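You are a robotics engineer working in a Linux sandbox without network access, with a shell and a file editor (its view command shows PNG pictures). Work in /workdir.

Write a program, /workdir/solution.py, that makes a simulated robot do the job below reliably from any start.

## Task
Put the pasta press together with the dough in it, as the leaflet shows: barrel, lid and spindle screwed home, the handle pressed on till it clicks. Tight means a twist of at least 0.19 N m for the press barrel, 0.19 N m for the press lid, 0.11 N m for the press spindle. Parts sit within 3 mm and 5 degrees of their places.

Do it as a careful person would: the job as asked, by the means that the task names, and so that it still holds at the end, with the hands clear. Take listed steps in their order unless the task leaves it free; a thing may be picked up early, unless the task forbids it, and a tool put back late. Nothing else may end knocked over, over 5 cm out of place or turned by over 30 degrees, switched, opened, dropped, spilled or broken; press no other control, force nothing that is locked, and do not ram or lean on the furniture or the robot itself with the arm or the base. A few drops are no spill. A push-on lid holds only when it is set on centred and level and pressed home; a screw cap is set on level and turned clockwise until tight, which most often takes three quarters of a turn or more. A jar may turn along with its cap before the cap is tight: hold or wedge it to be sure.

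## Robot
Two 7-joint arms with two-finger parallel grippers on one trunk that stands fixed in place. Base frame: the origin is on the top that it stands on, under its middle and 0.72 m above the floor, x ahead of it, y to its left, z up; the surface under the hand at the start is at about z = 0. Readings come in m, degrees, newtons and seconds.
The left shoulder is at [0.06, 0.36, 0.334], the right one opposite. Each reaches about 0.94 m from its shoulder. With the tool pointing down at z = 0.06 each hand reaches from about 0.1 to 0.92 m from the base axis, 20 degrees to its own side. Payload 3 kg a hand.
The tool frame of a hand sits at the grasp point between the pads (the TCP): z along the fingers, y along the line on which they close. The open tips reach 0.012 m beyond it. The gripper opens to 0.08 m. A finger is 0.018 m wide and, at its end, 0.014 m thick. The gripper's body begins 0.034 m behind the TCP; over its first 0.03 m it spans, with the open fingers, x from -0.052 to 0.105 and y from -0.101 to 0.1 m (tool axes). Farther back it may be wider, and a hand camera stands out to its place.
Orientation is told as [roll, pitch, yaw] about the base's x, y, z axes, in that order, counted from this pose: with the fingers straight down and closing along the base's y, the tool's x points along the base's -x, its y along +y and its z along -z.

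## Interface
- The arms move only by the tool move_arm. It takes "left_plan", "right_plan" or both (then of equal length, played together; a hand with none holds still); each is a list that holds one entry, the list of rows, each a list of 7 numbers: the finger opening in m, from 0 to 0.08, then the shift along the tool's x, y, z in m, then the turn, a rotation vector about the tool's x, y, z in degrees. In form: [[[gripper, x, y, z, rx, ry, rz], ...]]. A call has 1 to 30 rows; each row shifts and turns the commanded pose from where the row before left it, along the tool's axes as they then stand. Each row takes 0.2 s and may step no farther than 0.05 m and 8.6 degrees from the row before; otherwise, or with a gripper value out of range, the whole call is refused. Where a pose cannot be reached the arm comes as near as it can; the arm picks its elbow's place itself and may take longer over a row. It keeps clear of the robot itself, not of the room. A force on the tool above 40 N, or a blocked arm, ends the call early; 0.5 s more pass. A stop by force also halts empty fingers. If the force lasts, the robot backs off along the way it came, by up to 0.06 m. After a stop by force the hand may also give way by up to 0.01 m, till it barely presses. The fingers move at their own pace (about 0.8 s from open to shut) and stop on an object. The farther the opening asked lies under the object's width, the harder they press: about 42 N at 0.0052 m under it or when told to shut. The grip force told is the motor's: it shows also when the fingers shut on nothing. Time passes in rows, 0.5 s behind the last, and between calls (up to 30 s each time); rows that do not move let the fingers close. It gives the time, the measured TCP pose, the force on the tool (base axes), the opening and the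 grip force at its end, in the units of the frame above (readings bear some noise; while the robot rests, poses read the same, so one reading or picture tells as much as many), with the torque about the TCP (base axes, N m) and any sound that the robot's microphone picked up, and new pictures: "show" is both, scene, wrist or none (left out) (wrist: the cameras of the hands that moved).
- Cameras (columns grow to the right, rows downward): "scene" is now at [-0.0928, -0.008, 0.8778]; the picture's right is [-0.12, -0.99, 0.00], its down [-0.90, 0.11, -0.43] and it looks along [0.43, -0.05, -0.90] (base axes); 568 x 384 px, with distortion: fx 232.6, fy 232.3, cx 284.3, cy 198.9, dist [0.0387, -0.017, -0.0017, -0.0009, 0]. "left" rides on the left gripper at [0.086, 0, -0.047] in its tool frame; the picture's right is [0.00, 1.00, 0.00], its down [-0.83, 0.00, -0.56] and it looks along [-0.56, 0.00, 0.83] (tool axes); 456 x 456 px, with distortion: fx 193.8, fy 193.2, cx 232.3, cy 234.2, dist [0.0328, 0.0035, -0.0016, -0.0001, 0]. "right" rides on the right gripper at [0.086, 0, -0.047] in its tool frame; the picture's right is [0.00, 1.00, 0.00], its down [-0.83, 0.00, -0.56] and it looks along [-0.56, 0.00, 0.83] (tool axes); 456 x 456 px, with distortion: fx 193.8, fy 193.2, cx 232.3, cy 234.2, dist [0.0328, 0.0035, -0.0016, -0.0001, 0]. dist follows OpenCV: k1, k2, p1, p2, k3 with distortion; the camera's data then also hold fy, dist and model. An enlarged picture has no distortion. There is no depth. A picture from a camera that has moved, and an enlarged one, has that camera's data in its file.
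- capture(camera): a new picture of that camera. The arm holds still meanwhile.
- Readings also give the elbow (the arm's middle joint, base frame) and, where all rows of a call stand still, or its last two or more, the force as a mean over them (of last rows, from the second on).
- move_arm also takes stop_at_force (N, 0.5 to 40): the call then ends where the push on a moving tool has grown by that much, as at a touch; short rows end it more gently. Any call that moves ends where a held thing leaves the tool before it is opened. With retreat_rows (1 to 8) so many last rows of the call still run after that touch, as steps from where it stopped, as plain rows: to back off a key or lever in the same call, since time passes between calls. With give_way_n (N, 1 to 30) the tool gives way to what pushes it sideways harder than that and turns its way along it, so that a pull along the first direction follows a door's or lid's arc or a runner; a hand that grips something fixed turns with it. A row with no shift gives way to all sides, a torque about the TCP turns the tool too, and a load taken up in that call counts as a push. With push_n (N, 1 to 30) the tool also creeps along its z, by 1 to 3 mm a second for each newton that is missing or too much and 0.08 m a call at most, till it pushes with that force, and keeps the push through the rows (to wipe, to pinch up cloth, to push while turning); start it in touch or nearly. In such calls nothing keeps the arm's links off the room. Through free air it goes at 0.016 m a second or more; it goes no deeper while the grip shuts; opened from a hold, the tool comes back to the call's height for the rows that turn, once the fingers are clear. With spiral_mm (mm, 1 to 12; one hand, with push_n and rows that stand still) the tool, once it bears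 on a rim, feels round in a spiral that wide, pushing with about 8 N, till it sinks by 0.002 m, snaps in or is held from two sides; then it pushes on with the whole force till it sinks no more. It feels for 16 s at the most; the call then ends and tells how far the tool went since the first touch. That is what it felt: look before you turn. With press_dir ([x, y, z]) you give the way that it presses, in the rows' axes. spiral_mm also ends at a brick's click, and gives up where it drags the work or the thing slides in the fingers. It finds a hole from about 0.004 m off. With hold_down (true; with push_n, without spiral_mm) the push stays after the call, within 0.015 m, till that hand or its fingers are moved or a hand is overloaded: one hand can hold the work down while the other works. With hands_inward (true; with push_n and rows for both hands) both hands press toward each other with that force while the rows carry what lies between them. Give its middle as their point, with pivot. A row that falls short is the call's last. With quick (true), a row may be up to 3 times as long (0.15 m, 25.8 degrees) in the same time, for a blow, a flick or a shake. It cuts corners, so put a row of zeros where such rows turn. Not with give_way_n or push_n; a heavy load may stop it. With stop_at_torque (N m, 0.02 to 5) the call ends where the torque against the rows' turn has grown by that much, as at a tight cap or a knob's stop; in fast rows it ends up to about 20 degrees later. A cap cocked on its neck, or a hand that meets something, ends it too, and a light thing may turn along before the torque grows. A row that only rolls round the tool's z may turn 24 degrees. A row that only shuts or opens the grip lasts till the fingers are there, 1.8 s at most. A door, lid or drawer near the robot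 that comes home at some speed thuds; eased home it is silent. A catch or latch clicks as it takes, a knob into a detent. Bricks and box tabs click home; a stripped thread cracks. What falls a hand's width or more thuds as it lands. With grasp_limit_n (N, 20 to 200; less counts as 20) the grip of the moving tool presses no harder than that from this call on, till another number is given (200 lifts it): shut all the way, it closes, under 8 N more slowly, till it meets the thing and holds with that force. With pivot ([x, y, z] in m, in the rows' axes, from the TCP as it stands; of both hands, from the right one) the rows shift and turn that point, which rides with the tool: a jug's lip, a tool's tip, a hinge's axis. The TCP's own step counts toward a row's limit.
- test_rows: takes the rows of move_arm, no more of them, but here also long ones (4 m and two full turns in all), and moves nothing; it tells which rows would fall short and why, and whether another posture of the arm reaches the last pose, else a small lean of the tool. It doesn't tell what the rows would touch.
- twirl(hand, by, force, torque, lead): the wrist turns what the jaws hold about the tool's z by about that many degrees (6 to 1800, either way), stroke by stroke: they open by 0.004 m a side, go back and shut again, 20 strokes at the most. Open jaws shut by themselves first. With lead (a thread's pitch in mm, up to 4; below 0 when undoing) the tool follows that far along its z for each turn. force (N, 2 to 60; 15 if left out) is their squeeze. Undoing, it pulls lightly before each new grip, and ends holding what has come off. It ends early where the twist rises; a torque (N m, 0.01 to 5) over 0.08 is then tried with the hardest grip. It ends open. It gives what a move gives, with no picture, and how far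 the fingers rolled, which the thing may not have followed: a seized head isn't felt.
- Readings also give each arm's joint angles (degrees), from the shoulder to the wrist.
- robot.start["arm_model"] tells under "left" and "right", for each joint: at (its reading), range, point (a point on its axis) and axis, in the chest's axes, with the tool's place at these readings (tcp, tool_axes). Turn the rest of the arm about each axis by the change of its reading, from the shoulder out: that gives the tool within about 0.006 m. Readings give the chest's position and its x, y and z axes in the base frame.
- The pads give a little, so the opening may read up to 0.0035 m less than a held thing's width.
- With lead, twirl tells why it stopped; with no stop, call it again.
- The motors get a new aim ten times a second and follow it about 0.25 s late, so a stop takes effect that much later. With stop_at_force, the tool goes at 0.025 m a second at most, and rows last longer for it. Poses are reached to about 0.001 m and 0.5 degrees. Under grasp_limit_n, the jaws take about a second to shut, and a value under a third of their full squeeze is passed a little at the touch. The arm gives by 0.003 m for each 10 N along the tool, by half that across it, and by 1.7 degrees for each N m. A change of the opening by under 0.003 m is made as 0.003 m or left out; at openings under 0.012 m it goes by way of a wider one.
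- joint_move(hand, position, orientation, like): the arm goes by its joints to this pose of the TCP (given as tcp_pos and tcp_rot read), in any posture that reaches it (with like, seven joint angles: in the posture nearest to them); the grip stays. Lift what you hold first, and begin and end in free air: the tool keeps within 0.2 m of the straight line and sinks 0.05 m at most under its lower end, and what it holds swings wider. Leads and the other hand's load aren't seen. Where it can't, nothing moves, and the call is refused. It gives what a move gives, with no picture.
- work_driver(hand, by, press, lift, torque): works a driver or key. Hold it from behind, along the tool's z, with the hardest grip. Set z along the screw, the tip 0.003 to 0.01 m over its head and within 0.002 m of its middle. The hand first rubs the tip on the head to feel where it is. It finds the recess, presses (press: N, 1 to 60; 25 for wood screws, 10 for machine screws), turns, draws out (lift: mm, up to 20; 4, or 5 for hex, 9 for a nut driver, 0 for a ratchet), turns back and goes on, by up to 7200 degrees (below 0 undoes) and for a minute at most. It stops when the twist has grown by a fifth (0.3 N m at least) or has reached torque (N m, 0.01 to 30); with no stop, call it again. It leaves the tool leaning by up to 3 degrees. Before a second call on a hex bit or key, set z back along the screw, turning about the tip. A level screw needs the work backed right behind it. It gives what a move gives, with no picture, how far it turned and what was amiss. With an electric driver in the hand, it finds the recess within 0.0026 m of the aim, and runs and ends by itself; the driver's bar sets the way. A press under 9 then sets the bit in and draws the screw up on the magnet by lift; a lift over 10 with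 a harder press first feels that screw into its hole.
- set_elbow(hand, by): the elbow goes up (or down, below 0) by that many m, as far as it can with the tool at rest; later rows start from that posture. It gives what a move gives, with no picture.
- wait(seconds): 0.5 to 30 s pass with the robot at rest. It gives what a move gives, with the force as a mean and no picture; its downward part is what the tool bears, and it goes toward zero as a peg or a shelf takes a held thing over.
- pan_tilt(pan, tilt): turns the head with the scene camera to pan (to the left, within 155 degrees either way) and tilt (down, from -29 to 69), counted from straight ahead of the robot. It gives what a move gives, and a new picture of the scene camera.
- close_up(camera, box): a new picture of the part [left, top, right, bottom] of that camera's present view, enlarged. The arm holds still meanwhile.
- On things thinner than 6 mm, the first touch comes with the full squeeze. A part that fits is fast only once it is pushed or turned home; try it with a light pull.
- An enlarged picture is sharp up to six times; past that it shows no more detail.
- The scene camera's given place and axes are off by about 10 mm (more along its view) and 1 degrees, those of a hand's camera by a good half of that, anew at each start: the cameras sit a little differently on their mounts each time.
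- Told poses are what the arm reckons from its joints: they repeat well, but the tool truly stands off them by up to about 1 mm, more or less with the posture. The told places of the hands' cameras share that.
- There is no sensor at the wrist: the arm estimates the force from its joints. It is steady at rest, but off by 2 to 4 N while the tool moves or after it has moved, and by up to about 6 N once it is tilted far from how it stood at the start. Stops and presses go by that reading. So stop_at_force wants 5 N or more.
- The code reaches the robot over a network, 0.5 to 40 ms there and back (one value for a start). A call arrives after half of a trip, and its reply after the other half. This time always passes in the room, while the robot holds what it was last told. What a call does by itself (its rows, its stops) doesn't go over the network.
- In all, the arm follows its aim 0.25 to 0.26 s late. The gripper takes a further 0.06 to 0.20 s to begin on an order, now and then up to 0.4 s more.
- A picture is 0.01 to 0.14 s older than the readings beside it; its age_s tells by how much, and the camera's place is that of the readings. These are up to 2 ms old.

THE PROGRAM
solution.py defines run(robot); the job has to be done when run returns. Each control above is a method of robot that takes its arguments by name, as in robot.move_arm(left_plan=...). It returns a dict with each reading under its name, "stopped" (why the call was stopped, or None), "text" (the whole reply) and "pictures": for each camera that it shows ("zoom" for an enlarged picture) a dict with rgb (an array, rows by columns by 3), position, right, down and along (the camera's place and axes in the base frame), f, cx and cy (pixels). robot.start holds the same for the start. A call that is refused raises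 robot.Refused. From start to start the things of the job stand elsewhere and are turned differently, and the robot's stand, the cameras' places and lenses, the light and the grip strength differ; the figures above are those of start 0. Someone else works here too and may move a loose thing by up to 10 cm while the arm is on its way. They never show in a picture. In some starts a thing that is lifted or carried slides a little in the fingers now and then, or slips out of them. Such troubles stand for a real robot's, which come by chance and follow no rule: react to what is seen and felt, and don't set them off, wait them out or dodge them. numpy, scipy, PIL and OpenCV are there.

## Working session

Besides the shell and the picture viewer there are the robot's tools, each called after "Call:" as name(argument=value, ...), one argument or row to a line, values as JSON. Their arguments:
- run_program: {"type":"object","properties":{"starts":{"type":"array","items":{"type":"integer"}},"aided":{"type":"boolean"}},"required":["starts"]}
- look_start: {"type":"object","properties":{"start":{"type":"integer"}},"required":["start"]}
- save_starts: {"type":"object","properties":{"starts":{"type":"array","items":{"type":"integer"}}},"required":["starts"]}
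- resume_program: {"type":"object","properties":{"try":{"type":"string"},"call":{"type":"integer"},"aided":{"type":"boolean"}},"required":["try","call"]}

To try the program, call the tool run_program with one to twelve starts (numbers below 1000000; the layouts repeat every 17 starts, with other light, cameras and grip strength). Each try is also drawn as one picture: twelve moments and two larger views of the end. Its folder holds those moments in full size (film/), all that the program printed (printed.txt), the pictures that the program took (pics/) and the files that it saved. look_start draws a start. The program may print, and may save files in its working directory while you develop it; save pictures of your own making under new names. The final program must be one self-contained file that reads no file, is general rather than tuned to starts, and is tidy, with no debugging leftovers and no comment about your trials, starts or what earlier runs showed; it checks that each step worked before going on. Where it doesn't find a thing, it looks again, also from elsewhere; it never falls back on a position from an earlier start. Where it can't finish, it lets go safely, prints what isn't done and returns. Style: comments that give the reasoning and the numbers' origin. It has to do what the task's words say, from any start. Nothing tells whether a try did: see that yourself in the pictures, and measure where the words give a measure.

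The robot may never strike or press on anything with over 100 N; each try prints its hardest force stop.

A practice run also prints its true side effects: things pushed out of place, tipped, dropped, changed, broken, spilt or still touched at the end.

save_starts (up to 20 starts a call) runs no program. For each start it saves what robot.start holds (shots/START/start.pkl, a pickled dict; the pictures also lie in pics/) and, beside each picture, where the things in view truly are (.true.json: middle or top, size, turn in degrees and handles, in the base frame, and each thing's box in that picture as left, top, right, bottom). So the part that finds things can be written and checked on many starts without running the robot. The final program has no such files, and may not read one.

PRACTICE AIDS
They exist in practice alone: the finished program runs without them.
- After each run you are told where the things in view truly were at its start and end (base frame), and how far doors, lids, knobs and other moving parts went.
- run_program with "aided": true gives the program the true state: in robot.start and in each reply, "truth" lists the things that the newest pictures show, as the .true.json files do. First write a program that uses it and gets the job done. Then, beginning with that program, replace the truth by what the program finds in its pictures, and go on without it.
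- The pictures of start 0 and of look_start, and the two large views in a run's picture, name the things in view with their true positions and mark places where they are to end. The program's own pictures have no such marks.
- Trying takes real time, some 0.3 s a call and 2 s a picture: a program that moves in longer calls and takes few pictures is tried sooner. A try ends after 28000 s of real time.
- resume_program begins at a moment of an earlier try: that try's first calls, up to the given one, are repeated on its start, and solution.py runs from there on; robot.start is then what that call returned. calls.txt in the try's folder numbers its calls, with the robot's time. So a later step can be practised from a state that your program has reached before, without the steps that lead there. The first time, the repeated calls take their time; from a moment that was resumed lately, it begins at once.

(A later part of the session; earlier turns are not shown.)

```bash
cd /workdir/dev; cat src/82_moving.py src/86_routes.py
```

```text
# --------------------------------------------------------- moving the two arms

# The idle arm waits folded, with its hand high and out to its own side.
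PARKED = np.array([-50.0, -35, 0, 130, 0, 75, -45])
NO_LOAD = np.zeros((0, 4))


def load_balls(held):
    if not held:
        return NO_LOAD
    points = apply(inverse(held.hold.grasp), held.part.shape.cloud(0.012))
    return np.c_[points, np.full(len(points), 0.006)]


class Move(NamedTuple):
    merit: float
    choice: int  # which of the strokes offered
    stroke: np.ndarray
    joints: np.ndarray


class Mover:
    """Plans for one arm at a time, with the other one parked."""

    def __init__(self, link, scene):
        self.scene = scene
        self.arms = [Arm(link, side) for side in SHOULDER]
        self.active, self.posture = None, None  # the arm that set out last, and where to
        self.floor = CEILING  # until the table has been surveyed, the arms keep above all that may be on it
        # After a failure, chance is added to the merits so that something else is tried.
        self.restless, self.chance = 0.0, np.random.default_rng(0)
        self.shunned = {arm: [] for arm in self.arms}
        self.mishaps = []  # tool poses at which a grasp went wrong

    @property
    def carrier(self):
        return next((arm for arm in self.arms if arm.held), None)

    def partner(self, arm):
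        return self.arms[arm is self.arms[0]]

    def space(self, arm, but=(), beside=None, load=NO_LOAD):
        """The arm's room beside the other arm's balls, by default those of its parked posture."""
        beside = robot_balls(self.partner(arm).side, PARKED) if beside is None else beside
        return Space(arm.side, self.scene.points(*but), beside + [0, 0, 0, SELF_MARGIN], load, self.floor,
                     self.shunned[arm])

    def moves(self, space, strokes, opening, costs=0.0, **options):
        """The strokes that the arm can make, the best first."""
        strokes = np.array(strokes)
        if not len(strokes):
            return []
        arm = self.arms[space.side == "right"]
        merits, joints = space.rate(strokes, opening, arm.joints, **options)
        merits = merits - costs - self.restless * self.chance.random(len(strokes))
        merits[lowest_finger(strokes.reshape(-1, 4, 4), opening).reshape(len(strokes), -1).min(1) < -1.2 * MM] = -np.inf
        return [Move(merits[i], i, strokes[i], joints[i]) for i in np.argsort(-merits) if np.isfinite(merits[i])]

    def either(self, moves_of):
        """The arm with the better moves, and those; the one that is out already saves time."""
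        options = [(arm, moves_of(arm)) for arm in self.arms]
        return max(options, key=lambda o: o[1][0].merit + 0.7 * (o[0] is self.active) if o[1] else -np.inf)

    def reach(self, arm, joints):
        """Take the arm to a posture by a way that is clear; False where there is none."""
        partner = self.partner(arm)
        beside = np.vstack([robot_balls(partner.side, partner.joints), placed(partner.tool, load_balls(partner.held))])
        space = self.space(arm, beside=beside, load=load_balls(arm.held))
        way = space.path(arm.joints, joints, arm.opening, self.chance)
        return bool(way) and arm.swing(way)

    def park(self, arm):
        if gap(arm.tool, tool_poses(arm.side, PARKED)[0])[0] > 0.02 and not self.reach(arm, PARKED):
            raise Trouble(f"the {arm.side} arm has no way to its side")

    def begin(self, arm, moves, alone=True):
        """Bring the hand to the start of the first of the moves to which there is a way."""
        if alone:
            self.park(self.partner(arm))
        self.active = arm
        for move in moves[:4]:
            self.posture = move.joints
            if self.reach(arm, move.joints):
                arm.settle(move.stroke[0], 1.5 * MM)
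                return move
            self.shun()
        raise Trouble(f"the {arm.side} arm finds no way")

    def shun(self):
        if self.posture is not None:
            self.shunned[self.active].append(self.posture)
        self.posture = None
# ------------------------------------------ choosing how a part gets to the press

DETOUR = 2.0  # the merit that it costs to let go of a part on the way
MEETINGS = grid((0.3, 0.42), (-0.2, 0, 0.2), (0.2, 0.34))  # places where both hands can reach in sideways


class Route(NamedTuple):
    """The next thing that an arm does with a part, with the merit of all that has to follow."""
    merit: float = -np.inf
    arm: Optional[Arm] = None
    hold: Optional[Hold] = None
    moves: tuple = ()
    seat: Optional[Seat] = None  # in putting: the seat, and the pose of what bears it
    base: Optional[np.ndarray] = None
    taker: Optional["Route"] = None  # in handing over: what the other arm does


def best(routes):
    return max(routes, key=lambda route: route.merit, default=Route())


def jaw_room(hold):
    return min(hold.width + CLEARANCE, WIDE)


class Router:
    """Weighs the ways of one part, for the table as it now is. Where no hold does for both taking
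    it and fitting it, it is stood upright on the way and taken again, or passed to the other hand."""

    def __init__(self, mover, part):
        self.mover, self.scene, self.part = mover, mover.scene, part
        self.spaces = {arm: mover.space(arm, (part,)) for arm in mover.arms}
        self.fittings = {}
        # A spindle that lies always has to be stood up on the way.
        self.lying_spindle = part is SPINDLE and part in self.scene.loose and self.scene.loose[part][2, 2] < 0.7
        self.footprint = cKDTree(np.vstack([self.scene.rough[:, :2], [[-1, 0]]]))

    def take(self, arm, hold, at, tight):
        """In a tight place the hand is turned in finer steps, and may come from straight above."""
        tools = np.array(alike(self.part, at, 7.5 if tight else 15)) @ hold.grasp
        leeway = max(2.5 * MM, hold.width / 10 * tight)  # a thick part stays between the pads when the hand is raised
        tools = tools[(tools[:, 2, 2] < -0.15) & (lowest_finger(tools, jaw_room(hold)) > -leeway)]
        tools = off_table(tools, jaw_room(hold))
        starts = backed(tools, STAND_OFF)
        if tight:
            tools, starts = np.vstack([tools, tools]), np.vstack([starts, shifted(tools, 0.055 * Z)])
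        strokes = np.stack([starts, (starts + 2 * tools) / 3, tools, shifted(tools, LIFT * Z)], 1)
        moves = self.mover.moves(self.spaces[arm], strokes, jaw_room(hold),
                                 hold.cost + np.abs(tools[:, 2, 1]) + self.risks(tools))
        return Route(moves[0].merit, arm, hold, moves) if moves else Route()

    def risks(self, tools):
        """The relief can miss a thin rail, so the palm had better not be low over anything at all;
        nor is a grasp tried again the way in which it went wrong."""
        palm = apply(tools, PALM_BALLS[::3, :3])
        over = self.footprint.query(palm[..., :2], distance_upper_bound=0.015)[0] < np.inf
        risks = 0.7 * (over & (palm[..., 2] < 0.1)).any(1)
        for bad in self.mover.mishaps:
            like = np.abs(tools[:, :3, 1] @ bad[:3, 1]) * (tools[:, :3, 2] @ bad[:3, 2])
            risks += 2 * like ** 6 * (np.linalg.norm(tools[:, :3, 3] - bad[:3, 3], axis=1) < 0.03)
        return risks

    def put(self, arm, hold, seat, base, attitude=np.eye(4)):
        """Each stroke passes the pose for looking at the seat, the one over it, the one in it and the retreat."""
        height = release_height(seat, hold)
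        if height is None or (attitude @ hold.grasp)[2, 2] > 0.05:
            return Route()
        tools = base @ pose(rotation=turn(Z, np.arange(0, 360, 15))) @ attitude @ hold.grasp
        over, down = shifted(tools, (seat.mouth + HOVER) * Z), shifted(tools, height * Z)
        look = over @ lookout(self.part, hold, seat) if seat.guide else backed(over, 0.03)
        # The fingers come within 2 mm of a bore's rim by design, so that is no obstacle.
        space = self.mover.space(arm, (self.part, seat.guide)) if seat.inside else self.spaces[arm]
        moves = self.mover.moves(space, np.stack([look, over, down, backed(down, LIFT)], 1), jaw_room(hold),
                                 spin=(-50, 50) if seat.guide is SQUARE or seat.guide is LID else (0, 0),
                                 least=-MM if OWNER.get(seat.guide) is STAND else MM)
        return Route(moves[0].merit, arm, hold, moves, seat, base) if moves else Route()

    def fit(self, arm, hold):
        key = arm, hold.grasp.tobytes()
        if key not in self.fittings:
            self.fittings[key] = (self.put(arm, hold, SEATS[self.part], self.scene.loose[STAND])
                                  if serves(self.part, hold) else Route())
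        return self.fittings[key]

    def fetch(self, at, onward, tight=False):
        """The best grasp of the part at a pose, given the merit of going on from each hold."""
        holds = HOLDS[self.part] + SPARE_HOLDS.get(self.part, []) * tight
        routes = [self.take(arm, hold, at, tight) for hold in holds for arm in self.mover.arms
                  if onward != self.fit or self.fit(arm, hold).moves]
        found = Route()
        for route in sorted(routes, key=lambda route: -route.merit)[:10]:
            if route.merit - 0.2 > found.merit:  # going on costs at least that
                found = best([found, route._replace(merit=route.merit + onward(route.arm, route.hold).merit)])
        return found

    def spots(self):
        return self.scene.spots(self.part)

    def stations(self):
        """Where the part can stand and then go straight to the press: (merit, seat, base)."""
        if self.part is SPINDLE:
            places = [(IN_HOLDER, self.scene.loose[HOLDER])] if HOLDER in self.scene.loose else []
        else:
            places = [(ON_SPOT, spot) for spot in self.spots]
        return [(self.fetch(shifted(base, seat.rest * Z), self.fit).merit, seat, base) for seat, base in places]

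    def stand_up(self, arm, hold):
        found = Route()
        for merit, seat, base in sorted(self.stations, key=lambda s: -s[0]):
            if merit - DETOUR - 0.25 > found.merit:
                route = self.put(arm, hold, seat, base)
                found = best([found, route._replace(merit=route.merit + merit - DETOUR)])
        return found

    def lay_down(self, arm, hold):
        """Out of the hand onto a bare place, where a better hold may be had."""
        attitudes = [rest @ pose(rotation=turn(Z, half)) for rest, _ in self.part.rests[:3] for half in (0, 180)]
        attitude = min(attitudes, key=lambda a: (a @ hold.grasp)[2, 2])  # the hand most nearly from above
        route = best(self.put(arm, hold, ON_SPOT, spot, attitude) for spot in self.spots)
        if not route.moves:
            return route
        at = route.moves[0].stroke[2] @ inverse(hold.grasp)
        onward = best(self.fetch(at, way) for way in (self.fit, self.stand_up))
        return route._replace(merit=route.merit + max(onward.merit, -5 * DETOUR) - DETOUR)

    def hand_over(self, arm, hold):
        """Of the holds in which the other hand gets on, the best that leaves room between the hands."""
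        taker, giver, offers = self.mover.partner(arm), hand_balls(jaw_room(hold)), []
        giver = np.vstack([placed(backed(hold.grasp, by), giver) for by in (0, 0.02)])
        for take in HOLDS[self.part]:
            if angle_between(take.grasp[:3, 2], -Z) > 50:
                continue
            hand, grasps = hand_balls(jaw_room(take)), np.array(alike(self.part, np.eye(4), 30)) @ take.grasp
            rooms = np.min([ball_gaps(apply(backed(grasps, by), hand[:, :3]), hand[:, 3], giver[:, :3], giver[:, 3])
                            for by in (0, 0.02)], 0)
            if rooms.max() > 3 * MM:
                onward = self.fit(taker, take).merit
                onward = onward if np.isfinite(onward) else self.stand_up(taker, take).merit
                offers += [(onward - take.cost - shortfall(room, 0.015), take, grasp)
                           for room, grasp in zip(rooms, grasps) if room > max(rooms.max() - 2 * MM, 3 * MM)]
        offers = sorted((offer for offer in offers if np.isfinite(offer[0])), key=lambda offer: -offer[0])
        return best(self.meet(arm, hold, take, grasp, merit - 1.5 * DETOUR) for merit, take, grasp in offers[:2])

    def meet(self, arm, hold, take, grasp, merit):
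        """A pose of the part in the air at which each hand comes from its own side."""
        mover, taker = self.mover, self.mover.partner(arm)
        crosswise = aligning(unit(hold.grasp[:3, 2] - grasp[:3, 2]), -np.sign(SHOULDER[arm.side][1]) * Y)
        frames = pose(MEETINGS[:, None], turn(Y, np.arange(0, 360, 30)) @ crosswise).reshape(-1, 4, 4)
        frames = frames @ pose(-self.part.shape.middle)
        giving = np.stack([frames @ hold.grasp, backed(frames @ hold.grasp, 0.06)], 1)
        taking = np.stack([backed(frames @ grasp, STAND_OFF), frames @ grasp], 1)
        apart = {move.choice: move.merit for move in mover.moves(self.spaces[taker], taking, jaw_room(take))}
        gives = [move for move in mover.moves(self.spaces[arm], giving, jaw_room(hold)) if move.choice in apart]
        for give in sorted(gives, key=lambda move: -move.merit - apart[move.choice])[:6]:
            space = mover.space(taker, (self.part,), link_balls(arm.side, give.joints))
            for move in mover.moves(space, taking[[give.choice]], jaw_room(take)):
                return Route(merit + give.merit + move.merit, arm, hold, [give], taker=Route(0, taker, take, [move]))
        return Route()

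    def choose(self, weigh):
        """The ways on, from the plainest; a longer one is weighed only where it may be better."""
        route = Route()
        for onward, enough in ((self.fit, 1.75), (self.stand_up, 4), (self.lay_down, 4.5), (self.hand_over, 0)):
            route = best([route, weigh(onward)])
            if route.merit > -enough * DETOUR:
                break
        return route

    def direct(self, at):
        """How to take the part from where it lies."""
        route = self.choose(lambda onward: self.fetch(at, onward))
        if route.merit > -DETOUR * (1 + self.lying_spindle):
            return route
        return best([route, self.choose(lambda onward: self.fetch(at, onward, True))])

    def slides(self, at):
        """The ways along which the part can slide over the table, the shortest first, each as its
        shifts in steps of 1 cm. What could roll is only slid lengthwise."""
        body, points = apply(at, self.part.cloud[::3]), self.scene.points(self.part)
        walls = cKDTree(points[points[:, 2] > body[:, 2].min() + 2 * MM, :2])
        feet = FIXED_BALLS[FIXED_BALLS[:, 2] < 0.06]

        def room(shift):
            plan = (body + shift)[:, :2]
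            return min(walls.query(plan)[0].min(), ball_gaps(plan, np.zeros(len(plan)), feet[:, :2], feet[:, 3]))

        rolls = self.part is not HANDLE and abs(at[2, 2]) < 0.9
        steps = np.outer((1, -1), at[:3, 2] * [1, 1, 0]) if rolls else grid((0, 1, -1), (0, 1, -1), [0])[1:]
        ways, reached, least = [np.zeros((1, 3))], {(0, 0, 0)}, min(room(0) - 2 * MM, 8 * MM)
        for way in ways:
            for shift in way[-1] + 0.01 * steps[np.argsort(np.linalg.norm(steps, axis=1), kind="stable")]:
                key = tuple(np.round(shift / MM))
                if key not in reached and len(way) < 24 and body[:, 0].min() + shift[0] > min(body[:, 0].min() - 0.01, 0.05):
                    reached.add(key)
                    ways += [np.vstack([way, shift])] * int(room(shift) > least)
        return ways[1:]

    def drag(self, at):
        """Closed fingertips, pressed on the part's top, draw it to where there is room for a grasp."""
        body, mover, found, goals = apply(at, self.part.cloud), self.mover, Route(), [np.zeros(3)]
        leans = [np.eye(3), *(turn(turn(Z, way) @ X, lean) for lean in (20, 40) for way in range(0, 360, 45))]
        tools = pose(rotation=(np.array(leans)[:, None] @ turn(Z, np.arange(0, 360, 20)) @ TOOL_DOWN).reshape(-1, 3, 3))
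        # A leaning hand touches with the lowest edge or corner of its tips.
        corners = apply(tools, grid((-0.009, 0.009), (-0.014, 0.014), [TIP]))
        low = corners[..., 2:] < corners[..., 2:].min(1, keepdims=True) + 2 * MM
        tools = shifted(tools, -(corners * low).sum(1) / low.sum(1))
        spots = apply(at, self.part.shape.middle + np.outer((0, 0.055, -0.055) if self.part is HANDLE else 0, X))
        spots[:, 2] = [body[np.linalg.norm((body - spot)[:, :2], axis=1) < 0.012, 2].max() for spot in spots]
        tools = np.vstack([shifted(tools, spot) for spot in spots])
        space = self.spaces[mover.arms[0]]
        tools = tools[space.hand_room(tools, 0, False) > 2 * MM]
        grasps = np.vstack([np.array(alike(self.part, at, 30)) @ hold.grasp for hold in HOLDS[self.part]])
        grasps = grasps[grasps[:, 2, 2] < -0.85]
        ways = self.slides(at)
        for way in ways:  # a few goals with plenty of room are weighed, and the farthest in any case
            if len(goals) > 6 or np.linalg.norm(way[-1] - np.array(goals), axis=1).min() < 0.035:
                continue
            if way is not ways[-1] and space.hand_room(shifted(grasps, way[-1]), WIDE, False).max() < 0.012:
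                continue
            goals.append(way[-1])
            shifts = np.vstack([STAND_OFF * Z, way[:-1:3], way[-1], way[-1] + LIFT * Z])
            strokes = pose(shifts) @ tools[:, None]
            arm, moves = mover.either(lambda arm: mover.moves(self.spaces[arm], strokes, 0, 2 + 2 * tools[:, 2, 2] + self.risks(tools)))
            if moves and moves[0].merit - 2 * DETOUR - 1 > found.merit:
                merit = moves[0].merit - 2 * DETOUR + self.direct(shifted(at, way[-1])).merit
                found = best([found, Route(merit, arm, None, moves)])
        return found

    def first(self):
        """What to do with the part where it lies; a route without a hold is a drag."""
        at = self.scene.loose[self.part]
        route = self.direct(at)
        return route if route.merit > -DETOUR * (3.5 + self.lying_spindle) else best([route, self.drag(at)])

    def next(self, arm, fresh):
        """Where to go with the part in hand. Unless its hold is fresh, the plainest way has failed."""
        hold = arm.held.hold
        failed = None if fresh else self.fit if self.fit(arm, hold).moves else self.stand_up
        return self.choose(lambda onward: Route() if onward == failed else onward(arm, hold))
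```

```bash
cd /workdir/dev; cat src/88_handling.py src/90_job.py
```

```text
# ------------------------------------------------------------- handling a part

TOUCH = 6  # N; the force reading is off by up to 4 N in motion
WIDTH_GIVE = 3.5 * MM  # the pads give, so the opening reads up to this much under the width
# The dough gives about 1 mm for each newton, less where the pads lie aslant on it, and keeps a dent
# from about 7 N on; 1.3 N hold its 60 g.
DOUGH_SQUEEZE, DOUGH_SQUEEZE_ASLANT, DOUGH_HELD = 3 * MM, 2.4 * MM, 1.3


class Handler:
    def __init__(self, looker):
        self.looker, self.mover, self.scene = looker, looker.mover, looker.scene

    def feel(self, arm, goal, pace=2 * MM, force=TOUCH):
        """A slow straight move that ends at a touch. Noise can end it, too: only a stop that
        comes again at the same place is a touch. True if the goal was reached."""
        for _ in range(8):
            before = arm.tool
            arm.slide(goal, pace, stop_at_force=force)
            if not arm.link.reading["stopped"]:
                return True
            if gap(before, arm.tool)[0] < MM:
                break
        return False

    def take(self, part, route):
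        """Go to the part, look again from near by and from nearer, grip it and lift it."""
        arm, hold, scene = route.arm, route.hold, self.scene
        arm.jaws(jaw_room(hold))
        start, _, planned, _ = self.mover.begin(arm, route.moves).stroke
        back = unit((start - planned)[:3, 3])

        def grasp_at(at):
            frame = min(alike(part, at, 7.5), key=lambda frame: gap(frame @ hold.grasp, planned)[1])
            return frame, off_table(frame @ hold.grasp, arm.asked)

        def come_to(goal):
            if not self.feel(arm, goal, 4 * MM, 10):
                self.mover.mishaps.append(planned)
                arm.slide(start)
                raise Trouble(f"the fingers met something on the way to the {part.name}")
            arm.settle(goal)

        frame, tool = grasp_at(self.looker.locate(arm, part))
        if gap(tool, planned)[0] > 0.008 or gap(tool, planned)[1] > 8:
            return  # the way in was not checked for this place, so it is planned anew
        come_to(shifted(tool, 0.03 * back))
        frame, tool = grasp_at(self.looker.locate(arm, part, again=True))
        come_to(tool)
        if not self.grip(arm, part, hold._replace(grasp=inverse(frame) @ arm.tool)):
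            self.mover.mishaps.append(planned)
            arm.slide(start)
            raise Trouble(f"the fingers missed the {part.name}")
        # Out of the holder, the spindle has to rise by the depth of the hole first.
        upright = scene.loose.pop(part)[2, 2] > 0.9
        rise = LIFT + IN_HOLDER.mouth * (part is SPINDLE and upright)
        for _ in range(4):  # a part that swivels in the fingers keeps one end on the table
            arm.settle(shifted(arm.tool, rise * Z), 3 * MM)
            self.looker.in_hand(arm)
            if apply(arm.tool @ inverse(arm.held.hold.grasp), part.cloud)[:, 2].min() > LIFT / 2:
                break
            rise = 0.03

    def drag(self, part, route):
        """Draw the part over the table. After the touch, the hand goes 1.5 mm deeper, which the arm's
        give turns into about 5 N; the soft dough is only pressed by the same depth as in a grip."""
        arm, before = route.arm, self.scene.loose[part]
        arm.jaws(0.04)
        _, *way, _ = self.mover.begin(arm, route.moves).stroke
        at = self.looker.locate(arm, part)
        aside = apply(at, part.shape.middle) - apply(before, part.shape.middle)
        if np.linalg.norm(aside) > 0.008:
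            return
        self.mover.mishaps.append(way[0])  # should the part not follow, another way is tried
        arm.jaws(0)
        self.feel(arm, shifted(way[0], aside - (DOUGH_SQUEEZE if part is DOUGH else 0.012) * Z))
        start = shifted(arm.tool, -1.5 * MM * (part is not DOUGH) * Z)
        if gap(start, way[0])[0] < 0.02:
            all(self.feel(arm, shifted(start, (tool - way[0])[:3, 3]), 4 * MM, 20) for tool in way)
            self.scene.loose[part] = shifted(at, (arm.tool - start)[:3, 3] * [1, 1, 0])
            self.scene.hole = None  # the handle may have rolled over
        arm.slide(shifted(arm.tool, LIFT * Z))

    def grip(self, arm, part, hold):
        """Rigid parts get the full grip. The jaws stop up to 1 mm off the opening asked, so on
        the dough they begin on the safe side, and are shut anew where that holds too lightly.
        False, with the jaws open again, where they have not met the part as they should."""
        aslant = 0.2 < abs(hold.grasp[2, 2]) < 0.98
        for more in np.array([0, 0.4, 0.8, 1.6]) * MM:
            opening = 0
            if part is DOUGH:
                arm.jaws(hold.width + 4 * MM)  # from near by they meet it slowly
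                opening = hold.width - (DOUGH_SQUEEZE_ASLANT if aslant else DOUGH_SQUEEZE) - more
            arm.jaws(opening)
            arm.play(np.zeros((3, 6)))
            if part is not DOUGH or arm.squeeze > DOUGH_HELD:
                break
        least = opening - 3 * MM if part is DOUGH else hold.width - WIDTH_GIVE - MM
        if arm.gripping and least < arm.opening < hold.width + 2 * MM:
            arm.held = Held(part, hold)
        else:
            arm.jaws(jaw_room(hold))
        return arm.held is not None

    def hand_over(self, route):
        giver, taker, part = route.arm, route.taker.arm, route.arm.held.part
        self.mover.begin(giver, route.moves)
        self.looker.in_hand(giver)
        taker.jaws(jaw_room(route.taker.hold))
        planned = self.mover.begin(taker, route.taker.moves, alone=False).stroke[1]
        # The part may have slid on the way; the grasp goes with it.
        tool = giver.tool @ inverse(giver.held.hold.grasp) @ route.hold.grasp @ inverse(route.moves[0].stroke[0]) @ planned
        if gap(tool, planned)[0] > 0.006 or gap(tool, planned)[1] > 8:
            raise Trouble(f"the {part.name} has slid in the fingers")
        taker.settle(backed(tool, 0.04), MM)
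        if not (self.feel(taker, tool, 3 * MM, 8) and self.grip(taker, part, route.taker.hold)):
            taker.slide(backed(tool, STAND_OFF))
            raise Trouble(f"the other hand does not get hold of the {part.name}")
        self.let_go(giver)
        self.looker.in_hand(taker)

    def put(self, route):
        """Carry the part over its seat, line it up by sight and lower it by touch."""
        arm, seat, looker = route.arm, route.seat, self.looker
        part, base = arm.held.part, route.base
        stroke = self.mover.begin(arm, route.moves).stroke
        # The part's pose on the base, at height 0.
        frame = shifted(stroke[1] @ inverse(route.hold.grasp), -(seat.mouth + HOVER) * Z - base[:3, 3])

        def tool_at(height):
            return shifted(frame, base[:3, 3] + height * Z) @ arm.held.hold.grasp

        for step, clear in enumerate([HOVER] + [5 * MM] * (4 if seat.guide else 0)):
            looker.in_hand(arm)
            if seat is SEATS[part] and not serves(part, arm.held.hold) or release_height(seat, arm.held.hold) is None:
                raise Trouble(f"the {part.name} has slid in the fingers")
            if seat.guide:
                base = looker.aim(arm, seat, base, again=step > 0)
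            if seat.guide is SQUARE:
                frame = min(pose(rotation=base[:3, :3] @ turn(Z, np.arange(0, 360, 90))), key=lambda f: gap(f, frame)[1])
            goal = tool_at(seat.mouth + clear)
            if gap(goal, arm.tool)[0] < 0.8 * MM and gap(goal, arm.tool)[1] < 1:
                break
            arm.settle(goal, 0.3 * MM)
        arm.link.clicks = 0
        height = release_height(seat, arm.held.hold)
        slack = max(2.2 * MM, (seat.mouth - height) / 4) if seat.guide else HOVER / 2
        self.lower(arm, tool_at(height), slack, feels_end=not seat.inside)
        if seat is SEATS[part]:
            self.scene.loose[STAND] = pose(base[:3, 3] * [1, 1, 0], route.base[:3, :3])
            self.scene.fitted[part] = seat.rest
        else:
            self.scene.loose[part] = shifted(frame, base[:3, 3] * [1, 1, 0] + seat.rest * Z)
            self.scene.hole = None
        if not (seat is SEATS[part] and part in (SPINDLE, HANDLE)):
            self.let_go(arm)

    def lower(self, arm, goal, slack, feels_end):
        """Down to within slack of the goal. A part that lands on a rim instead is helped to find the opening."""
        def short():
            return arm.tool[2, 3] - goal[2, 3] > slack

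        self.feel(arm, shifted(goal, -3 * MM * feels_end * Z))
        if short() and arm.held.part is not DOUGH:
            arm.play(np.zeros((3, 6)), push_n=8, spiral_mm=3, press_dir=(-arm.tool[2, :3]).tolist())
            self.feel(arm, shifted(arm.tool, (goal[2, 3] - arm.tool[2, 3]) * Z))
        if short():
            raise Trouble(f"the {arm.held.part.name} does not go in")

    def let_go(self, arm, hold=None):
        held, arm.held = arm.held, None
        if held and held.part is DOUGH:  # it drops straighter where the jaws at first give it only its own width
            arm.jaws(arm.opening + 3.1 * MM)
            arm.play(np.zeros((3, 6)))
        arm.jaws(jaw_room(hold or held.hold))
        arm.settle(backed(arm.tool, LIFT), 3 * MM)

    def screw(self, part):
        """Turn a part that rests on its thread clockwise, until the twist that is asked for stops
        the wrist. That is well over what counts as tight, as the wrist's reading is off by about
        0.1 N m. A stop short of the thread's length has to come twice running. Gives the turns
        made, or None where no stop came."""
        seat, hold = SEATS[part], HOLDS[part][0]
        arm = self.mover.carrier or self.straddle(part, hold)
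        arm.held, stops, turns = None, 0, 0.0  # it is the thread that holds it from now on
        for _ in range(8):
            stopped = arm.call("twirl", hand=arm.side, by=1800, force=25, lead=seat.lead, torque=seat.twist + 0.18)
            turns += abs(arm.link.reading["fingers rolled"]) / 360
            stops = stops + 1 if stopped and "torque asked" in stopped else 0
            if stops == 2 or turns > seat.turns + (-0.2 if stops else 2):
                break
        self.let_go(arm, hold)
        return turns if stops else None

    def unscrew(self, part):
        """Take off a part that has not run down its thread."""
        seat, hold = SEATS[part], HOLDS[part][0]
        arm = self.straddle(part, hold)
        for _ in range(4):
            arm.call("twirl", hand=arm.side, by=-1800, force=25, lead=-seat.lead, torque=1.0)
            if arm.gripping and self.grip(arm, part, hold):
                del self.scene.fitted[part]
                return
        self.let_go(arm, hold)

    def straddle(self, part, hold):
        """Bring an open hand round the part in the press, on its axis."""
        mover, scene = self.mover, self.scene
        tools = [frame @ hold.grasp for frame in alike(part, scene.on_axis(scene.fitted[part]), 30)]
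        strokes = [[backed(tool, 0.05), tool] for tool in tools]
        arm, moves = mover.either(lambda arm: mover.moves(mover.space(arm, (part,)), strokes, WIDE, spin=(-70, 70)))
        arm.jaws(jaw_room(hold))
        tool = mover.begin(arm, moves).stroke[1]
        at = self.looker.in_press(part, arm)
        if at is None:
            raise Lost(part, tool[:3, 3], f"the {part.name} does not sit straight")
        scene.fitted[part] = at[2, 3]
        tool = pose(at[:3, 3] + hold.grasp[:3, 3], tool[:3, :3])
        if not self.feel(arm, tool, 5 * MM, 10):
            raise Trouble(f"the fingers met something on the way to the {part.name}")
        arm.settle(tool)
        return arm

    def press(self, arm):
        """Press the handle on until it clicks, which takes 5 to 25 N."""
        for force in (10, 16, 22, 28, 34):
            if not arm.link.clicks:
                arm.slide(shifted(arm.tool, -0.014 * Z), MM, stop_at_force=force)
        if not arm.link.clicks:
            del self.scene.fitted[HANDLE]
            raise Trouble("it does not click")
        self.let_go(arm)


# -------------------------------------------------------------------- the job

class Job:
    ROUNDS = 24  # moves and mishaps that one part may take
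    SEARCHES = 3  # of the whole table for one thing, in vain

    def __init__(self, robot):
        self.scene = Scene()
        self.mover = Mover(Link(robot), self.scene)
        self.looker = Looker(self.mover)
        self.handler = Handler(self.looker)
        self.to_do = list(SEATS)
        self.last_seen = {}  # of things that were lost: the spot near which to look first
        self.tries = 0  # to put the part down out of its present hold

    def work(self):
        for arm in self.mover.arms:
            self.looker.calibrate(arm)
        self.looker.survey([STAND, HOLDER, *SEATS, BOARD])
        self.mover.floor = 0.0
        while self.to_do:
            self.mover.restless = 0.0
            if not self.persist(self.advance, self.to_do[0], self.ROUNDS):
                return
            self.to_do.pop(0)

    def persist(self, step, part, rounds):
        """Repeat a step until it says that it is through, with a fresh start after each trouble."""
        trouble = None
        for _ in range(rounds):
            try:
                if trouble:
                    trouble = None
                    self.withdraw()
                if step(part):
                    return True
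            except Trouble as new:
                print(f"{part.name}: {new}")
                trouble = new
                self.mover.restless += 0.15
                if isinstance(trouble, Hindered):
                    self.mover.shun()
                if isinstance(trouble, Lost):
                    self.last_seen[trouble.part] = trouble.spot
                    self.scene.loose.pop(trouble.part, None)
                    self.scene.fitted.pop(trouble.part, None)
                    self.scene.hole = None
        return False

    def withdraw(self):
        """Lift the hand out of whatever it was at."""
        arm = self.mover.carrier or self.mover.active
        if arm and arm.tool[2, 3] < 0.34:
            arm.slide(shifted(arm.tool, LIFT * Z), 5 * MM, stop_at_force=12)

    def advance(self, part):
        """Do the next thing that the part needs, as things now stand. True once it is home."""
        scene, handler, arm = self.scene, self.handler, self.mover.carrier
        if STAND not in scene.loose:
            self.find(STAND)
        elif HOLDER in self.last_seen:  # it can be done without, so one search has to do
            self.looker.survey([HOLDER], self.last_seen.pop(HOLDER))
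        elif part in scene.fitted:
            return self.finish(part)
        elif arm:
            route = Router(self.mover, part).next(arm, self.tries < 3)
            if not route.moves:
                raise Trouble("there is no place to put it")
            self.tries = 0 if route.taker else self.tries + 1
            (handler.hand_over if route.taker else handler.put)(route)
        elif part not in scene.loose:
            self.find(part)
        elif part is HANDLE and scene.hole is None:
            self.looker.find_hole()
        else:
            route = Router(self.mover, part).first()
            if not route.moves:
                raise Lost(part, scene.loose[part][:3, 3], "no hand can take it")
            self.tries = 0
            (handler.take if route.hold else handler.drag)(part, route)
        return False

    def find(self, thing):
        """A part that was lost over the press may well have fallen into its place."""
        scene, spot = self.scene, self.last_seen.get(thing)
        over_press = thing is not STAND and spot is not None and np.hypot(*(spot - scene.on_axis(0)[:3, 3])[:2]) < 0.05
        for _ in range(self.SEARCHES):
            at = self.looker.in_press(thing) if over_press else None
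            if at is None:
                self.looker.survey([thing], spot)
            elif thing is HANDLE:  # it cannot be pressed home from a hold that is not known
                scene.loose[thing] = at
            else:
                scene.fitted[thing] = at[2, 3]
            if thing in scene.loose or thing in scene.fitted:
                return
            self.mover.restless += 0.3
        raise Hopeless(f"the {thing.name} is nowhere to be seen")

    def finish(self, part):
        """Screw or press a part that rests in its place, and see that it is home."""
        seat, handler = SEATS[part], self.handler
        turns = handler.screw(part) if seat.lead else None
        # The click, and getting tight after just the thread's length, are the surest signs; else the camera tells.
        if part is HANDLE and self.mover.carrier:
            handler.press(self.mover.carrier)
        elif turns is None or abs(turns - seat.turns) > 0.7:
            at = self.looker.in_press(part)
            if at is None:
                raise Lost(part, self.scene.on_axis(0)[:3, 3], "it does not sit in its place")
            # Where it is down and no stop came, the fingers have slipped round it, which takes more than the twist needed.
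            if seat.lead and at[2, 3] > seat.home + seat.doubt:
                handler.unscrew(part)
                raise Trouble("it has not run down its thread")
        self.scene.fitted[part] = seat.home
        return True

    def set_down(self, part):
        arm = self.mover.carrier
        route = Router(self.mover, part).lay_down(arm, arm.held.hold) if arm else Route()
        if route.moves:
            self.handler.put(route)
        return not self.mover.carrier

    def leave(self):
        """Empty hands, clear of the table."""
        if self.mover.carrier:
            self.persist(self.set_down, self.mover.carrier.held.part, 4)
        for arm in self.mover.arms:
            with contextlib.suppress(Trouble):
                if arm.held:  # no bare place was within reach: it goes onto what lies below
                    self.handler.feel(arm, shifted(arm.tool, -arm.tool[2, 3] * Z), 4 * MM)
                    self.handler.let_go(arm)
                self.mover.park(arm)


def run(robot):
    job = Job(robot)
    try:
        job.work()
    except (Trouble, Hopeless) as why:
        print(f"Stopped: {why}.")
    finally:
        job.leave()
        print("Not done: " + ", ".join(part.name for part in job.to_do) if job.to_do else "The press is together.")
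```

```bash
cd /workdir/dev; cat src/30_planner.py src/60_arm.py
```

```text
# ----------------------------------------------------- the robot's own shape
# Rows of balls (x, y, z, radius). The robot keeps its links off itself but not off
# the room, so every move is first checked against this model.

def rod(start, end, radius):
    count = int(np.linalg.norm(np.subtract(end, start)) / (0.8 * radius)) + 2
    return np.c_[np.linspace(start, end, count), np.full(count, radius)]


def rods(*each):
    return np.vstack([rod(*r) for r in each])


# Links 1 to 7, on the straight arm, from the shoulder.
LINK_BALLS = (
    rods(((0, 0, -0.16), (0, -0.07, -0.01), 0.062)),
    rods(((0, 0, 0), (0, 0.07, 0), 0.06), ((0, 0.05, 0.05), (0, 0, 0.16), 0.062)),
    rods(((0, 0, 0.2), (0.0825, 0.055, 0.316), 0.06)),
    rods(((0.0825, -0.055, 0.316), (0, 0, 0.42), 0.06)),
    rods(((0, 0, 0.45), (0, 0.01, 0.49), 0.06), ((0, 0.06, 0.55), (0, 0.09, 0.66), 0.038),
         ((0, 0.08, 0.7), (0, 0.04, 0.7), 0.054)),
    rods(((0, 0, 0.7), (0.088, 0, 0.7), 0.052), ((0.088, 0, 0.74), (0.088, 0, 0.67), 0.048)),
    rods(((0.088, 0, 0.64), (0.088, 0, 0.625), 0.046)),
)
LINK_OF_BALL = np.concatenate([[i] * len(b) for i, b in enumerate(LINK_BALLS, 1)])
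LINK_RADII = np.vstack(LINK_BALLS)[:, 3]
# The head's post with its foot and bracket, in the base frame.
TRUNK_BALLS = rods(((0, 0, 0.005), (0, 0, 0.04), 0.052), ((-0.12, 0, 0.095), (0.04, 0, 0.095), 0.034),
                   ((0, 0, 0.12), (0, 0, 0.8), 0.028), ((-0.08, 0, 0.86), (-0.04, 0, 0.86), 0.11))
ARM_BASE_BALLS = rods(((-0.09, 0, -0.28), (0, 0, -0.28), 0.08), ((0, 0, -0.25), (0, 0, -0.21), 0.066))
FIXED_BALLS = np.vstack([TRUNK_BALLS, *(ARM_BASE_BALLS + [*shoulder, 0] for shoulder in SHOULDER.values())])
# The robot stops a hand 0.1 m from the middle plane of an arm's base, well before they would touch
# (found with test_rows); with the margins that are added below, these balls come to that.
KEEP_OFF_BALLS = grid((-0.03, 0, 0.03, 0.06), (-0.36, 0.36), (0.04, 0.075, 0.11), [0.096])
# The hand in tool axes: the bar of its body, the box on its back, the camera on its stalk.
PALM_BALLS = rods(((0.008, -0.09, -0.046), (0.008, 0.09, -0.046), 0.0125),
                  ((-0.008, -0.09, -0.046), (-0.008, 0.09, -0.046), 0.0125),
                  ((0, -0.083, -0.066), (0, 0.083, -0.066), 0.023),
                  ((0, -0.08, -0.102), (0, 0.08, -0.102), 0.029),
                  ((-0.035, -0.006, -0.055), (-0.035, 0.006, -0.065), 0.022),
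                  ((0.04, 0, -0.085), (0.07, 0, -0.07), 0.014), ((0.084, 0, -0.064), (0.088, 0, -0.068), 0.024))
# One finger, y counted from its pad: 18 mm wide, 14 mm thick at the tip, bent outward behind it.
FINGER_BALLS = np.array([[x, 0.007, z, 0.007] for x in (-0.003, 0.003) for z in (0.005, -0.004)]
                        + [[0, 0.015, -0.016, 0.01], [0, 0.018, -0.028, 0.011]])
TIP = 0.012  # the fingers reach this far beyond the TCP
WIDE = 0.08  # the greatest opening


def hand_balls(opening):
    finger = FINGER_BALLS + [0, opening / 2, 0, 0]
    return np.vstack([PALM_BALLS, finger, finger * [1, -1, 1, 1]])


def link_centres(side, joints):
    frames = link_frames(side, joints)[1:]
    mirror = [1, SENSE[side][0], 1]  # the left arm is the right one's mirror image
    return np.concatenate([apply(f, b[:, :3] * mirror) for f, b in zip(frames, LINK_BALLS)], 1)


def placed(frame, balls):
    return np.c_[apply(frame, balls[:, :3]), balls[:, 3]]


def link_balls(side, joints):
    return np.c_[link_centres(side, joints)[0], LINK_RADII]


def robot_balls(side, joints):
    """One whole arm with its open hand, in the base frame."""
    return np.vstack([link_balls(side, joints), placed(tool_poses(side, joints)[0], hand_balls(WIDE))])


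def ball_gaps(centres, radii, others, other_radii):
    """Least gap between two sets of balls, for each of n placings of the first (or of both)."""
    square = ((centres ** 2).sum(-1)[..., None] + (others ** 2).sum(-1)[..., None, :]
              - 2 * centres @ np.swapaxes(others, -1, -2))
    return (np.sqrt(np.maximum(square, 0)) - radii[:, None] - other_radii).min((-1, -2))


# ------------------------------------------------------------------ planning

AMPLE = 0.04  # more room than this counts no more
ARM_MARGIN = 0.012  # the links' balls are rough, and the arm picks its own elbow in a straight move
SELF_MARGIN = 0.008
JOINT_MARGIN = 8  # degrees; nearer to the end of a joint's range, the robot refuses moves or falls short


class Space:
    """The room that one arm has, among clouds of obstacle points and beside the other arm."""

    def __init__(self, side, points, neighbour, load, floor, shunned):
        self.side, self.floor = side, floor
        self.shunned = np.reshape(shunned, (-1, 7))  # postures that have led to trouble
        self.tree = cKDTree(np.vstack([points, [[0, 0, -1]]]))
        self.load = load  # balls in tool axes
        self.robot = np.vstack([FIXED_BALLS, KEEP_OFF_BALLS, neighbour])

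    def among_things(self, centres, radii):
        found = self.tree.query(centres, distance_upper_bound=radii.max() + AMPLE)[0]
        return np.minimum(found - radii, AMPLE).min(-1)

    def hand_room(self, tools, opening, table=True):
        """Room round the hand and its load. With table False, the fingers and the load may
        come down to the table top."""
        balls = np.vstack([hand_balls(opening), self.load])
        centres, radii = apply(tools, balls[:, :3]), balls[:, 3]
        above = (centres[..., 2] - radii)[:, :None if table else len(PALM_BALLS)].min(-1) - self.floor
        return np.min([self.among_things(centres, radii), above,
                       ball_gaps(centres, radii, self.robot[:, :3], self.robot[:, 3]) - SELF_MARGIN / 2], 0)

    def arm_room(self, joints):
        """Room round the links, and between the arm's outer and inner parts."""
        centres = link_centres(self.side, joints)
        moving, inner, outer = LINK_OF_BALL >= 3, np.isin(LINK_OF_BALL, (1, 2)), LINK_OF_BALL >= 5
        hand = np.vstack([hand_balls(WIDE)[::2], self.load[::3]])
        ends = np.concatenate([centres[:, outer], apply(tool_poses(self.side, joints), hand[:, :3])], 1)
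        links, radii = centres[:, moving], LINK_RADII[moving]
        forearm = np.flatnonzero(LINK_OF_BALL == 5)[:-3]
        return np.min([
            self.among_things(links, radii) - ARM_MARGIN,
            (links[..., 2] - radii).min(-1) - self.floor - ARM_MARGIN,
            (np.hypot(np.maximum(links[..., 0] + 0.05, 0), links[..., 1]) - radii).min(-1),  # not behind the post
            # The robot refuses to come near itself, so this gap counts half.
            (ball_gaps(links, radii, self.robot[:, :3], self.robot[:, 3]) - SELF_MARGIN) / 2,
            ball_gaps(ends, np.r_[LINK_RADII[outer], hand[:, 3]], centres[:, inner], LINK_RADII[inner]) - SELF_MARGIN,
            ball_gaps(ends[:, outer.sum():], hand[:, 3], centres[:, forearm], LINK_RADII[forearm])], 0)

    def room(self, joints, opening):
        return np.minimum(self.hand_room(tool_poses(self.side, joints), opening), self.arm_room(joints))

    def rate(self, strokes, opening, near, spin=(0, 0), least=2 * MM):
        """For each stroke (n, m, 4, 4: tool poses passed in one straight move) the best posture
        at its first pose, and a merit of up to 0, or -inf where there is none. The last joint
        has to be free to turn the tool by spin (degrees back and forth) besides."""
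        count, length = strokes.shape[:2]
        merit, best = np.full(count, -np.inf), np.zeros((count, 7))
        hand = self.hand_room(strokes.reshape(-1, 4, 4), opening, False).reshape(count, length).min(1)
        rolls = np.arange(JOINT_LOW[6] + JOINT_MARGIN + 1, JOINT_HIGH[6] - JOINT_MARGIN, 3.0)
        ends = rolls[:, None] + SENSE[self.side][6] * np.array(spin)
        rolls = rolls[((ends > JOINT_LOW[6]) & (ends < JOINT_HIGH[6])).all(1)]
        for i in np.flatnonzero(hand > least):
            joints = postures(self.side, np.tile(strokes[i], (len(rolls), 1, 1)), np.repeat(rolls, length))
            joints = joints.reshape(len(rolls), length, 4, 7).swapaxes(1, 2).reshape(-1, length, 7)
            slack = joint_room(joints).min(1)
            swing = np.ptp(joints, axis=1).max(1)
            good = (slack > JOINT_MARGIN) & (swing < 50)
            joints, slack, swing = joints[good], slack[good], swing[good]
            if not len(joints):
                continue
            # Away from the joints' ends, with a bent elbow and an untwisted arm, near the given posture.
            first = joints[:, 0]
            cost = (shortfall(slack, 20) + 3 * shortfall(slack - JOINT_MARGIN, 6) + shortfall(joints[..., 3].min(1) - 27, 35)
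                    + swing / 200
                    + (np.abs(first[:, 2]) + np.abs(first[:, 4])) / 600 + np.abs(first - near).sum(1) / 2000
                    + 2 * (np.abs(first[:, None] - self.shunned).max(-1) < 25).sum(1))
            order, total = np.argsort(cost), np.full(len(cost), np.inf)
            for few in (np.r_[order[:4], order[4:34:3]], order[34::4]):  # the odd ones only where the plain ones are cramped
                if len(few) and total.min() > cost[few[0]] + 0.3:
                    arm = self.arm_room(joints[few].reshape(-1, 7)).reshape(-1, length).min(1)
                    total[few] = np.where(arm > 0, cost[few] + shortfall(arm, 0.025), np.inf)
            merit[i], best[i] = -total.min() - 2 * shortfall(hand[i], 0.025), first[np.argmin(total)]
        return merit, best

    def passable(self, a, b, opening, need):
        """Is the straight way in joint angles clear? Near an end that has less room than is
        needed, that end's room has to do."""
        span = np.abs(b - a).max()
        share = np.linspace(0, 1, int(span / 2) + 3)
        room = self.room(a + share[:, None] * (b - a), opening)
        allowed = np.minimum(room[0] + share * span * MM / 2, room[-1] + (1 - share) * span * MM / 2)
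        return bool((room >= np.minimum(need, allowed - 2 * MM)).all())

    def path(self, start, goal, opening, rng):
        """Postures that lead from start to goal, or None. Two trees grow toward each other
        through random postures, then the corners are cut."""
        for need, tries in ((0.02, 150), (0.008, 500)):
            if self.passable(start, goal, opening, need):
                return [goal]
            trees = [[[start]], [[goal]]]
            for n in range(tries):
                grow, meet = trees[n % 2], trees[1 - n % 2]
                # Most ways round lie a little above the straight one; a few need a wide detour.
                toward = start + rng.random() * (goal - start) + rng.normal(0, 10 + n / 4, 7)
                toward[1] -= 15 * rng.random()
                toward = np.clip(toward, JOINT_LOW + JOINT_MARGIN, JOINT_HIGH - JOINT_MARGIN)
                stem = min(grow, key=lambda way: np.abs(way[-1] - toward).sum())
                node = stem[-1] + (toward - stem[-1]) * min(1, 50 / np.abs(toward - stem[-1]).max())
                if self.room(node, opening)[0] < need or not self.passable(stem[-1], node, opening, need):
                    continue
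                grow.append(stem + [node])
                rest = min(meet, key=lambda way: np.abs(way[-1] - node).sum())
                if self.passable(node, rest[-1], opening, need):
                    way = grow[-1] + rest[::-1]
                    return self.shortened(way[::-1] if n % 2 else way, opening, need)
        return None

    def shortened(self, way, opening, need):
        out, i = [], 0
        while i < len(way) - 1:
            i = next((j for j in range(len(way) - 1, i + 1, -1) if self.passable(way[i], way[j], opening, need)), i + 1)
            out.append(way[i])
        return out


def shortfall(value, enough):
    """0 where there is enough, rising to 1 where there is none."""
    return np.clip(1 - value / enough, 0, 2) ** 2


# ---------------------------------------------------------------------- arms

class Trouble(Exception):
    """A step did not go as it should. The job takes it up again from a fresh look."""


class Hopeless(Exception):
    """Trying again would not help."""


class Hindered(Trouble):
    """An arm did not get where it was sent."""


class Refusal(Trouble):
    """The robot did not take a call."""


class Lost(Trouble):
    """A thing has to be looked for again, first near a spot."""

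    def __init__(self, part, spot, why):
        super().__init__(why)
        self.part, self.spot = part, spot


class Link:
    """The line to the robot; it keeps the newest readings, and counts the clicks heard."""

    def __init__(self, robot):
        self.robot, self.reading, self.clicks = robot, robot.start, 0

    def call(self, control, **arguments):
        try:
            reply = getattr(self.robot, control)(**arguments)
        except self.robot.Refused as refusal:
            raise Refusal(f"{control} was refused: {refusal}") from refusal
        if "left_tcp_pos" in reply:
            self.reading = reply
            self.clicks += bool(re.search("heard.*(snap|click)", reply["text"]))
        return reply


class Arm:
    SHORTEST_LEG, LONGEST_LEG = 12, 70  # degrees of any joint in one joint move

    def __init__(self, link, side):
        self.link, self.side = link, side
        self.asked = min(self.opening, WIDE)  # every row repeats the opening that was last asked for
        self.held = None

    def call(self, control, **arguments):
        """Tells why the call was stopped, if it was. The robot also tells of a loss where a soft
        thing merely gives, so it is the grip that says whether the part is still there."""
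        stopped = self.link.call(control, **arguments)["stopped"]
        if self.held and not self.gripping:
            part, self.held = self.held.part, None
            raise Lost(part, self.tool[:3, 3], f"the {part.name} has slipped out of the fingers")
        return None if stopped and "left the tool" in stopped else stopped

    def read(self, name):
        return np.array(self.link.reading[f"{self.side}_{name}"])

    tool = property(lambda self: told_tool(self.link.reading, self.side))
    joints = property(lambda self: self.read("joint angles"))
    opening = property(lambda self: float(self.read("gripper_width")))
    squeeze = property(lambda self: float(self.read("gripper_force")))
    gripping = property(lambda self: self.squeeze > 0.5 and self.opening > 3 * MM)
    force = property(lambda self: self.read("ft_force"))

    def play(self, steps, **options):
        """Rows from (shift, turn) steps in tool axes. Tells why the call was stopped, if it was."""
        rows = [[float(self.asked), *map(float, step)] for step in steps]
        for i in range(0, len(rows), 30):
            stopped = self.call("move_arm", **{self.side + "_plan": [rows[i:i + 30]]}, **options)
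            if stopped:
                return stopped
        return None

    def slide(self, goal, pace=0.01, **options):
        """A straight move at pace m a row; at 0.01, a bump stays well under 100 N."""
        distance, angle = gap(self.tool, goal)
        way = between(self.tool, goal, int(max(distance / pace, angle / 6)) + 2)
        steps = inverse(way[:-1]) @ way[1:]
        return self.play(np.c_[steps[:, :3, 3], Rotation.from_matrix(steps[:, :3, :3]).as_rotvec(degrees=True)],
                         **options)

    def settle(self, goal, within=0.5 * MM, pace=0.01):
        """A straight move through free air; the arm stops up to 1 mm short, so the rest is added."""
        for _ in range(4):
            distance, angle = gap(self.tool, goal)
            if distance < within and angle < within / MM:
                return
            stopped = self.slide(goal, pace)
            if stopped:
                raise Hindered(f"the {self.side} arm was stopped: {stopped}")
        if gap(self.tool, goal)[0] > within + 2 * MM:
            raise Hindered(f"the {self.side} arm falls short")

    def jaws(self, opening, **options):
        self.asked = float(np.clip(opening, 0, WIDE))
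        self.play(np.zeros((2, 6)), **options)

    def swing(self, way):
        """Go through the postures by joint moves. False where the robot refuses to; the arm then
        goes back the way it came, so as not to be left in a tight place."""
        way = [self.joints, *way]
        for i, (start, end) in enumerate(zip(way, way[1:])):
            if not self.leg(start, end):
                all(self.leg(self.joints, back) for back in way[i::-1])
                return False
        return True

    def leg(self, start, end):
        """One joint move. A long one is halved so that it keeps to the way that was checked,
        and so is a refused one: with a load, the robot takes a wrist through its dead point
        only in short steps."""
        span = np.abs(end - start).max()
        if span <= self.LONGEST_LEG:
            tool = tool_poses(self.side, end)[0]
            angles = Rotation.from_matrix(tool[:3, :3] @ TOOL_DOWN).as_euler("xyz", degrees=True)
            try:
                stopped = self.call("joint_move", hand=self.side, position=tool[:3, 3].tolist(),
                                    orientation=angles.tolist(), like=end.tolist())
            except Refusal:
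                if span < self.SHORTEST_LEG:
                    return False
            else:
                if stopped:
                    raise Hindered(f"the {self.side} arm was stopped: {stopped}")
                left = np.abs(self.joints - end).max()
                return self.leg(self.joints, end) if 10 < left < span - 1 and self.link.reading["stopped"] else True
        return self.leg(start, (start + end) / 2) and self.leg((start + end) / 2, end)
```

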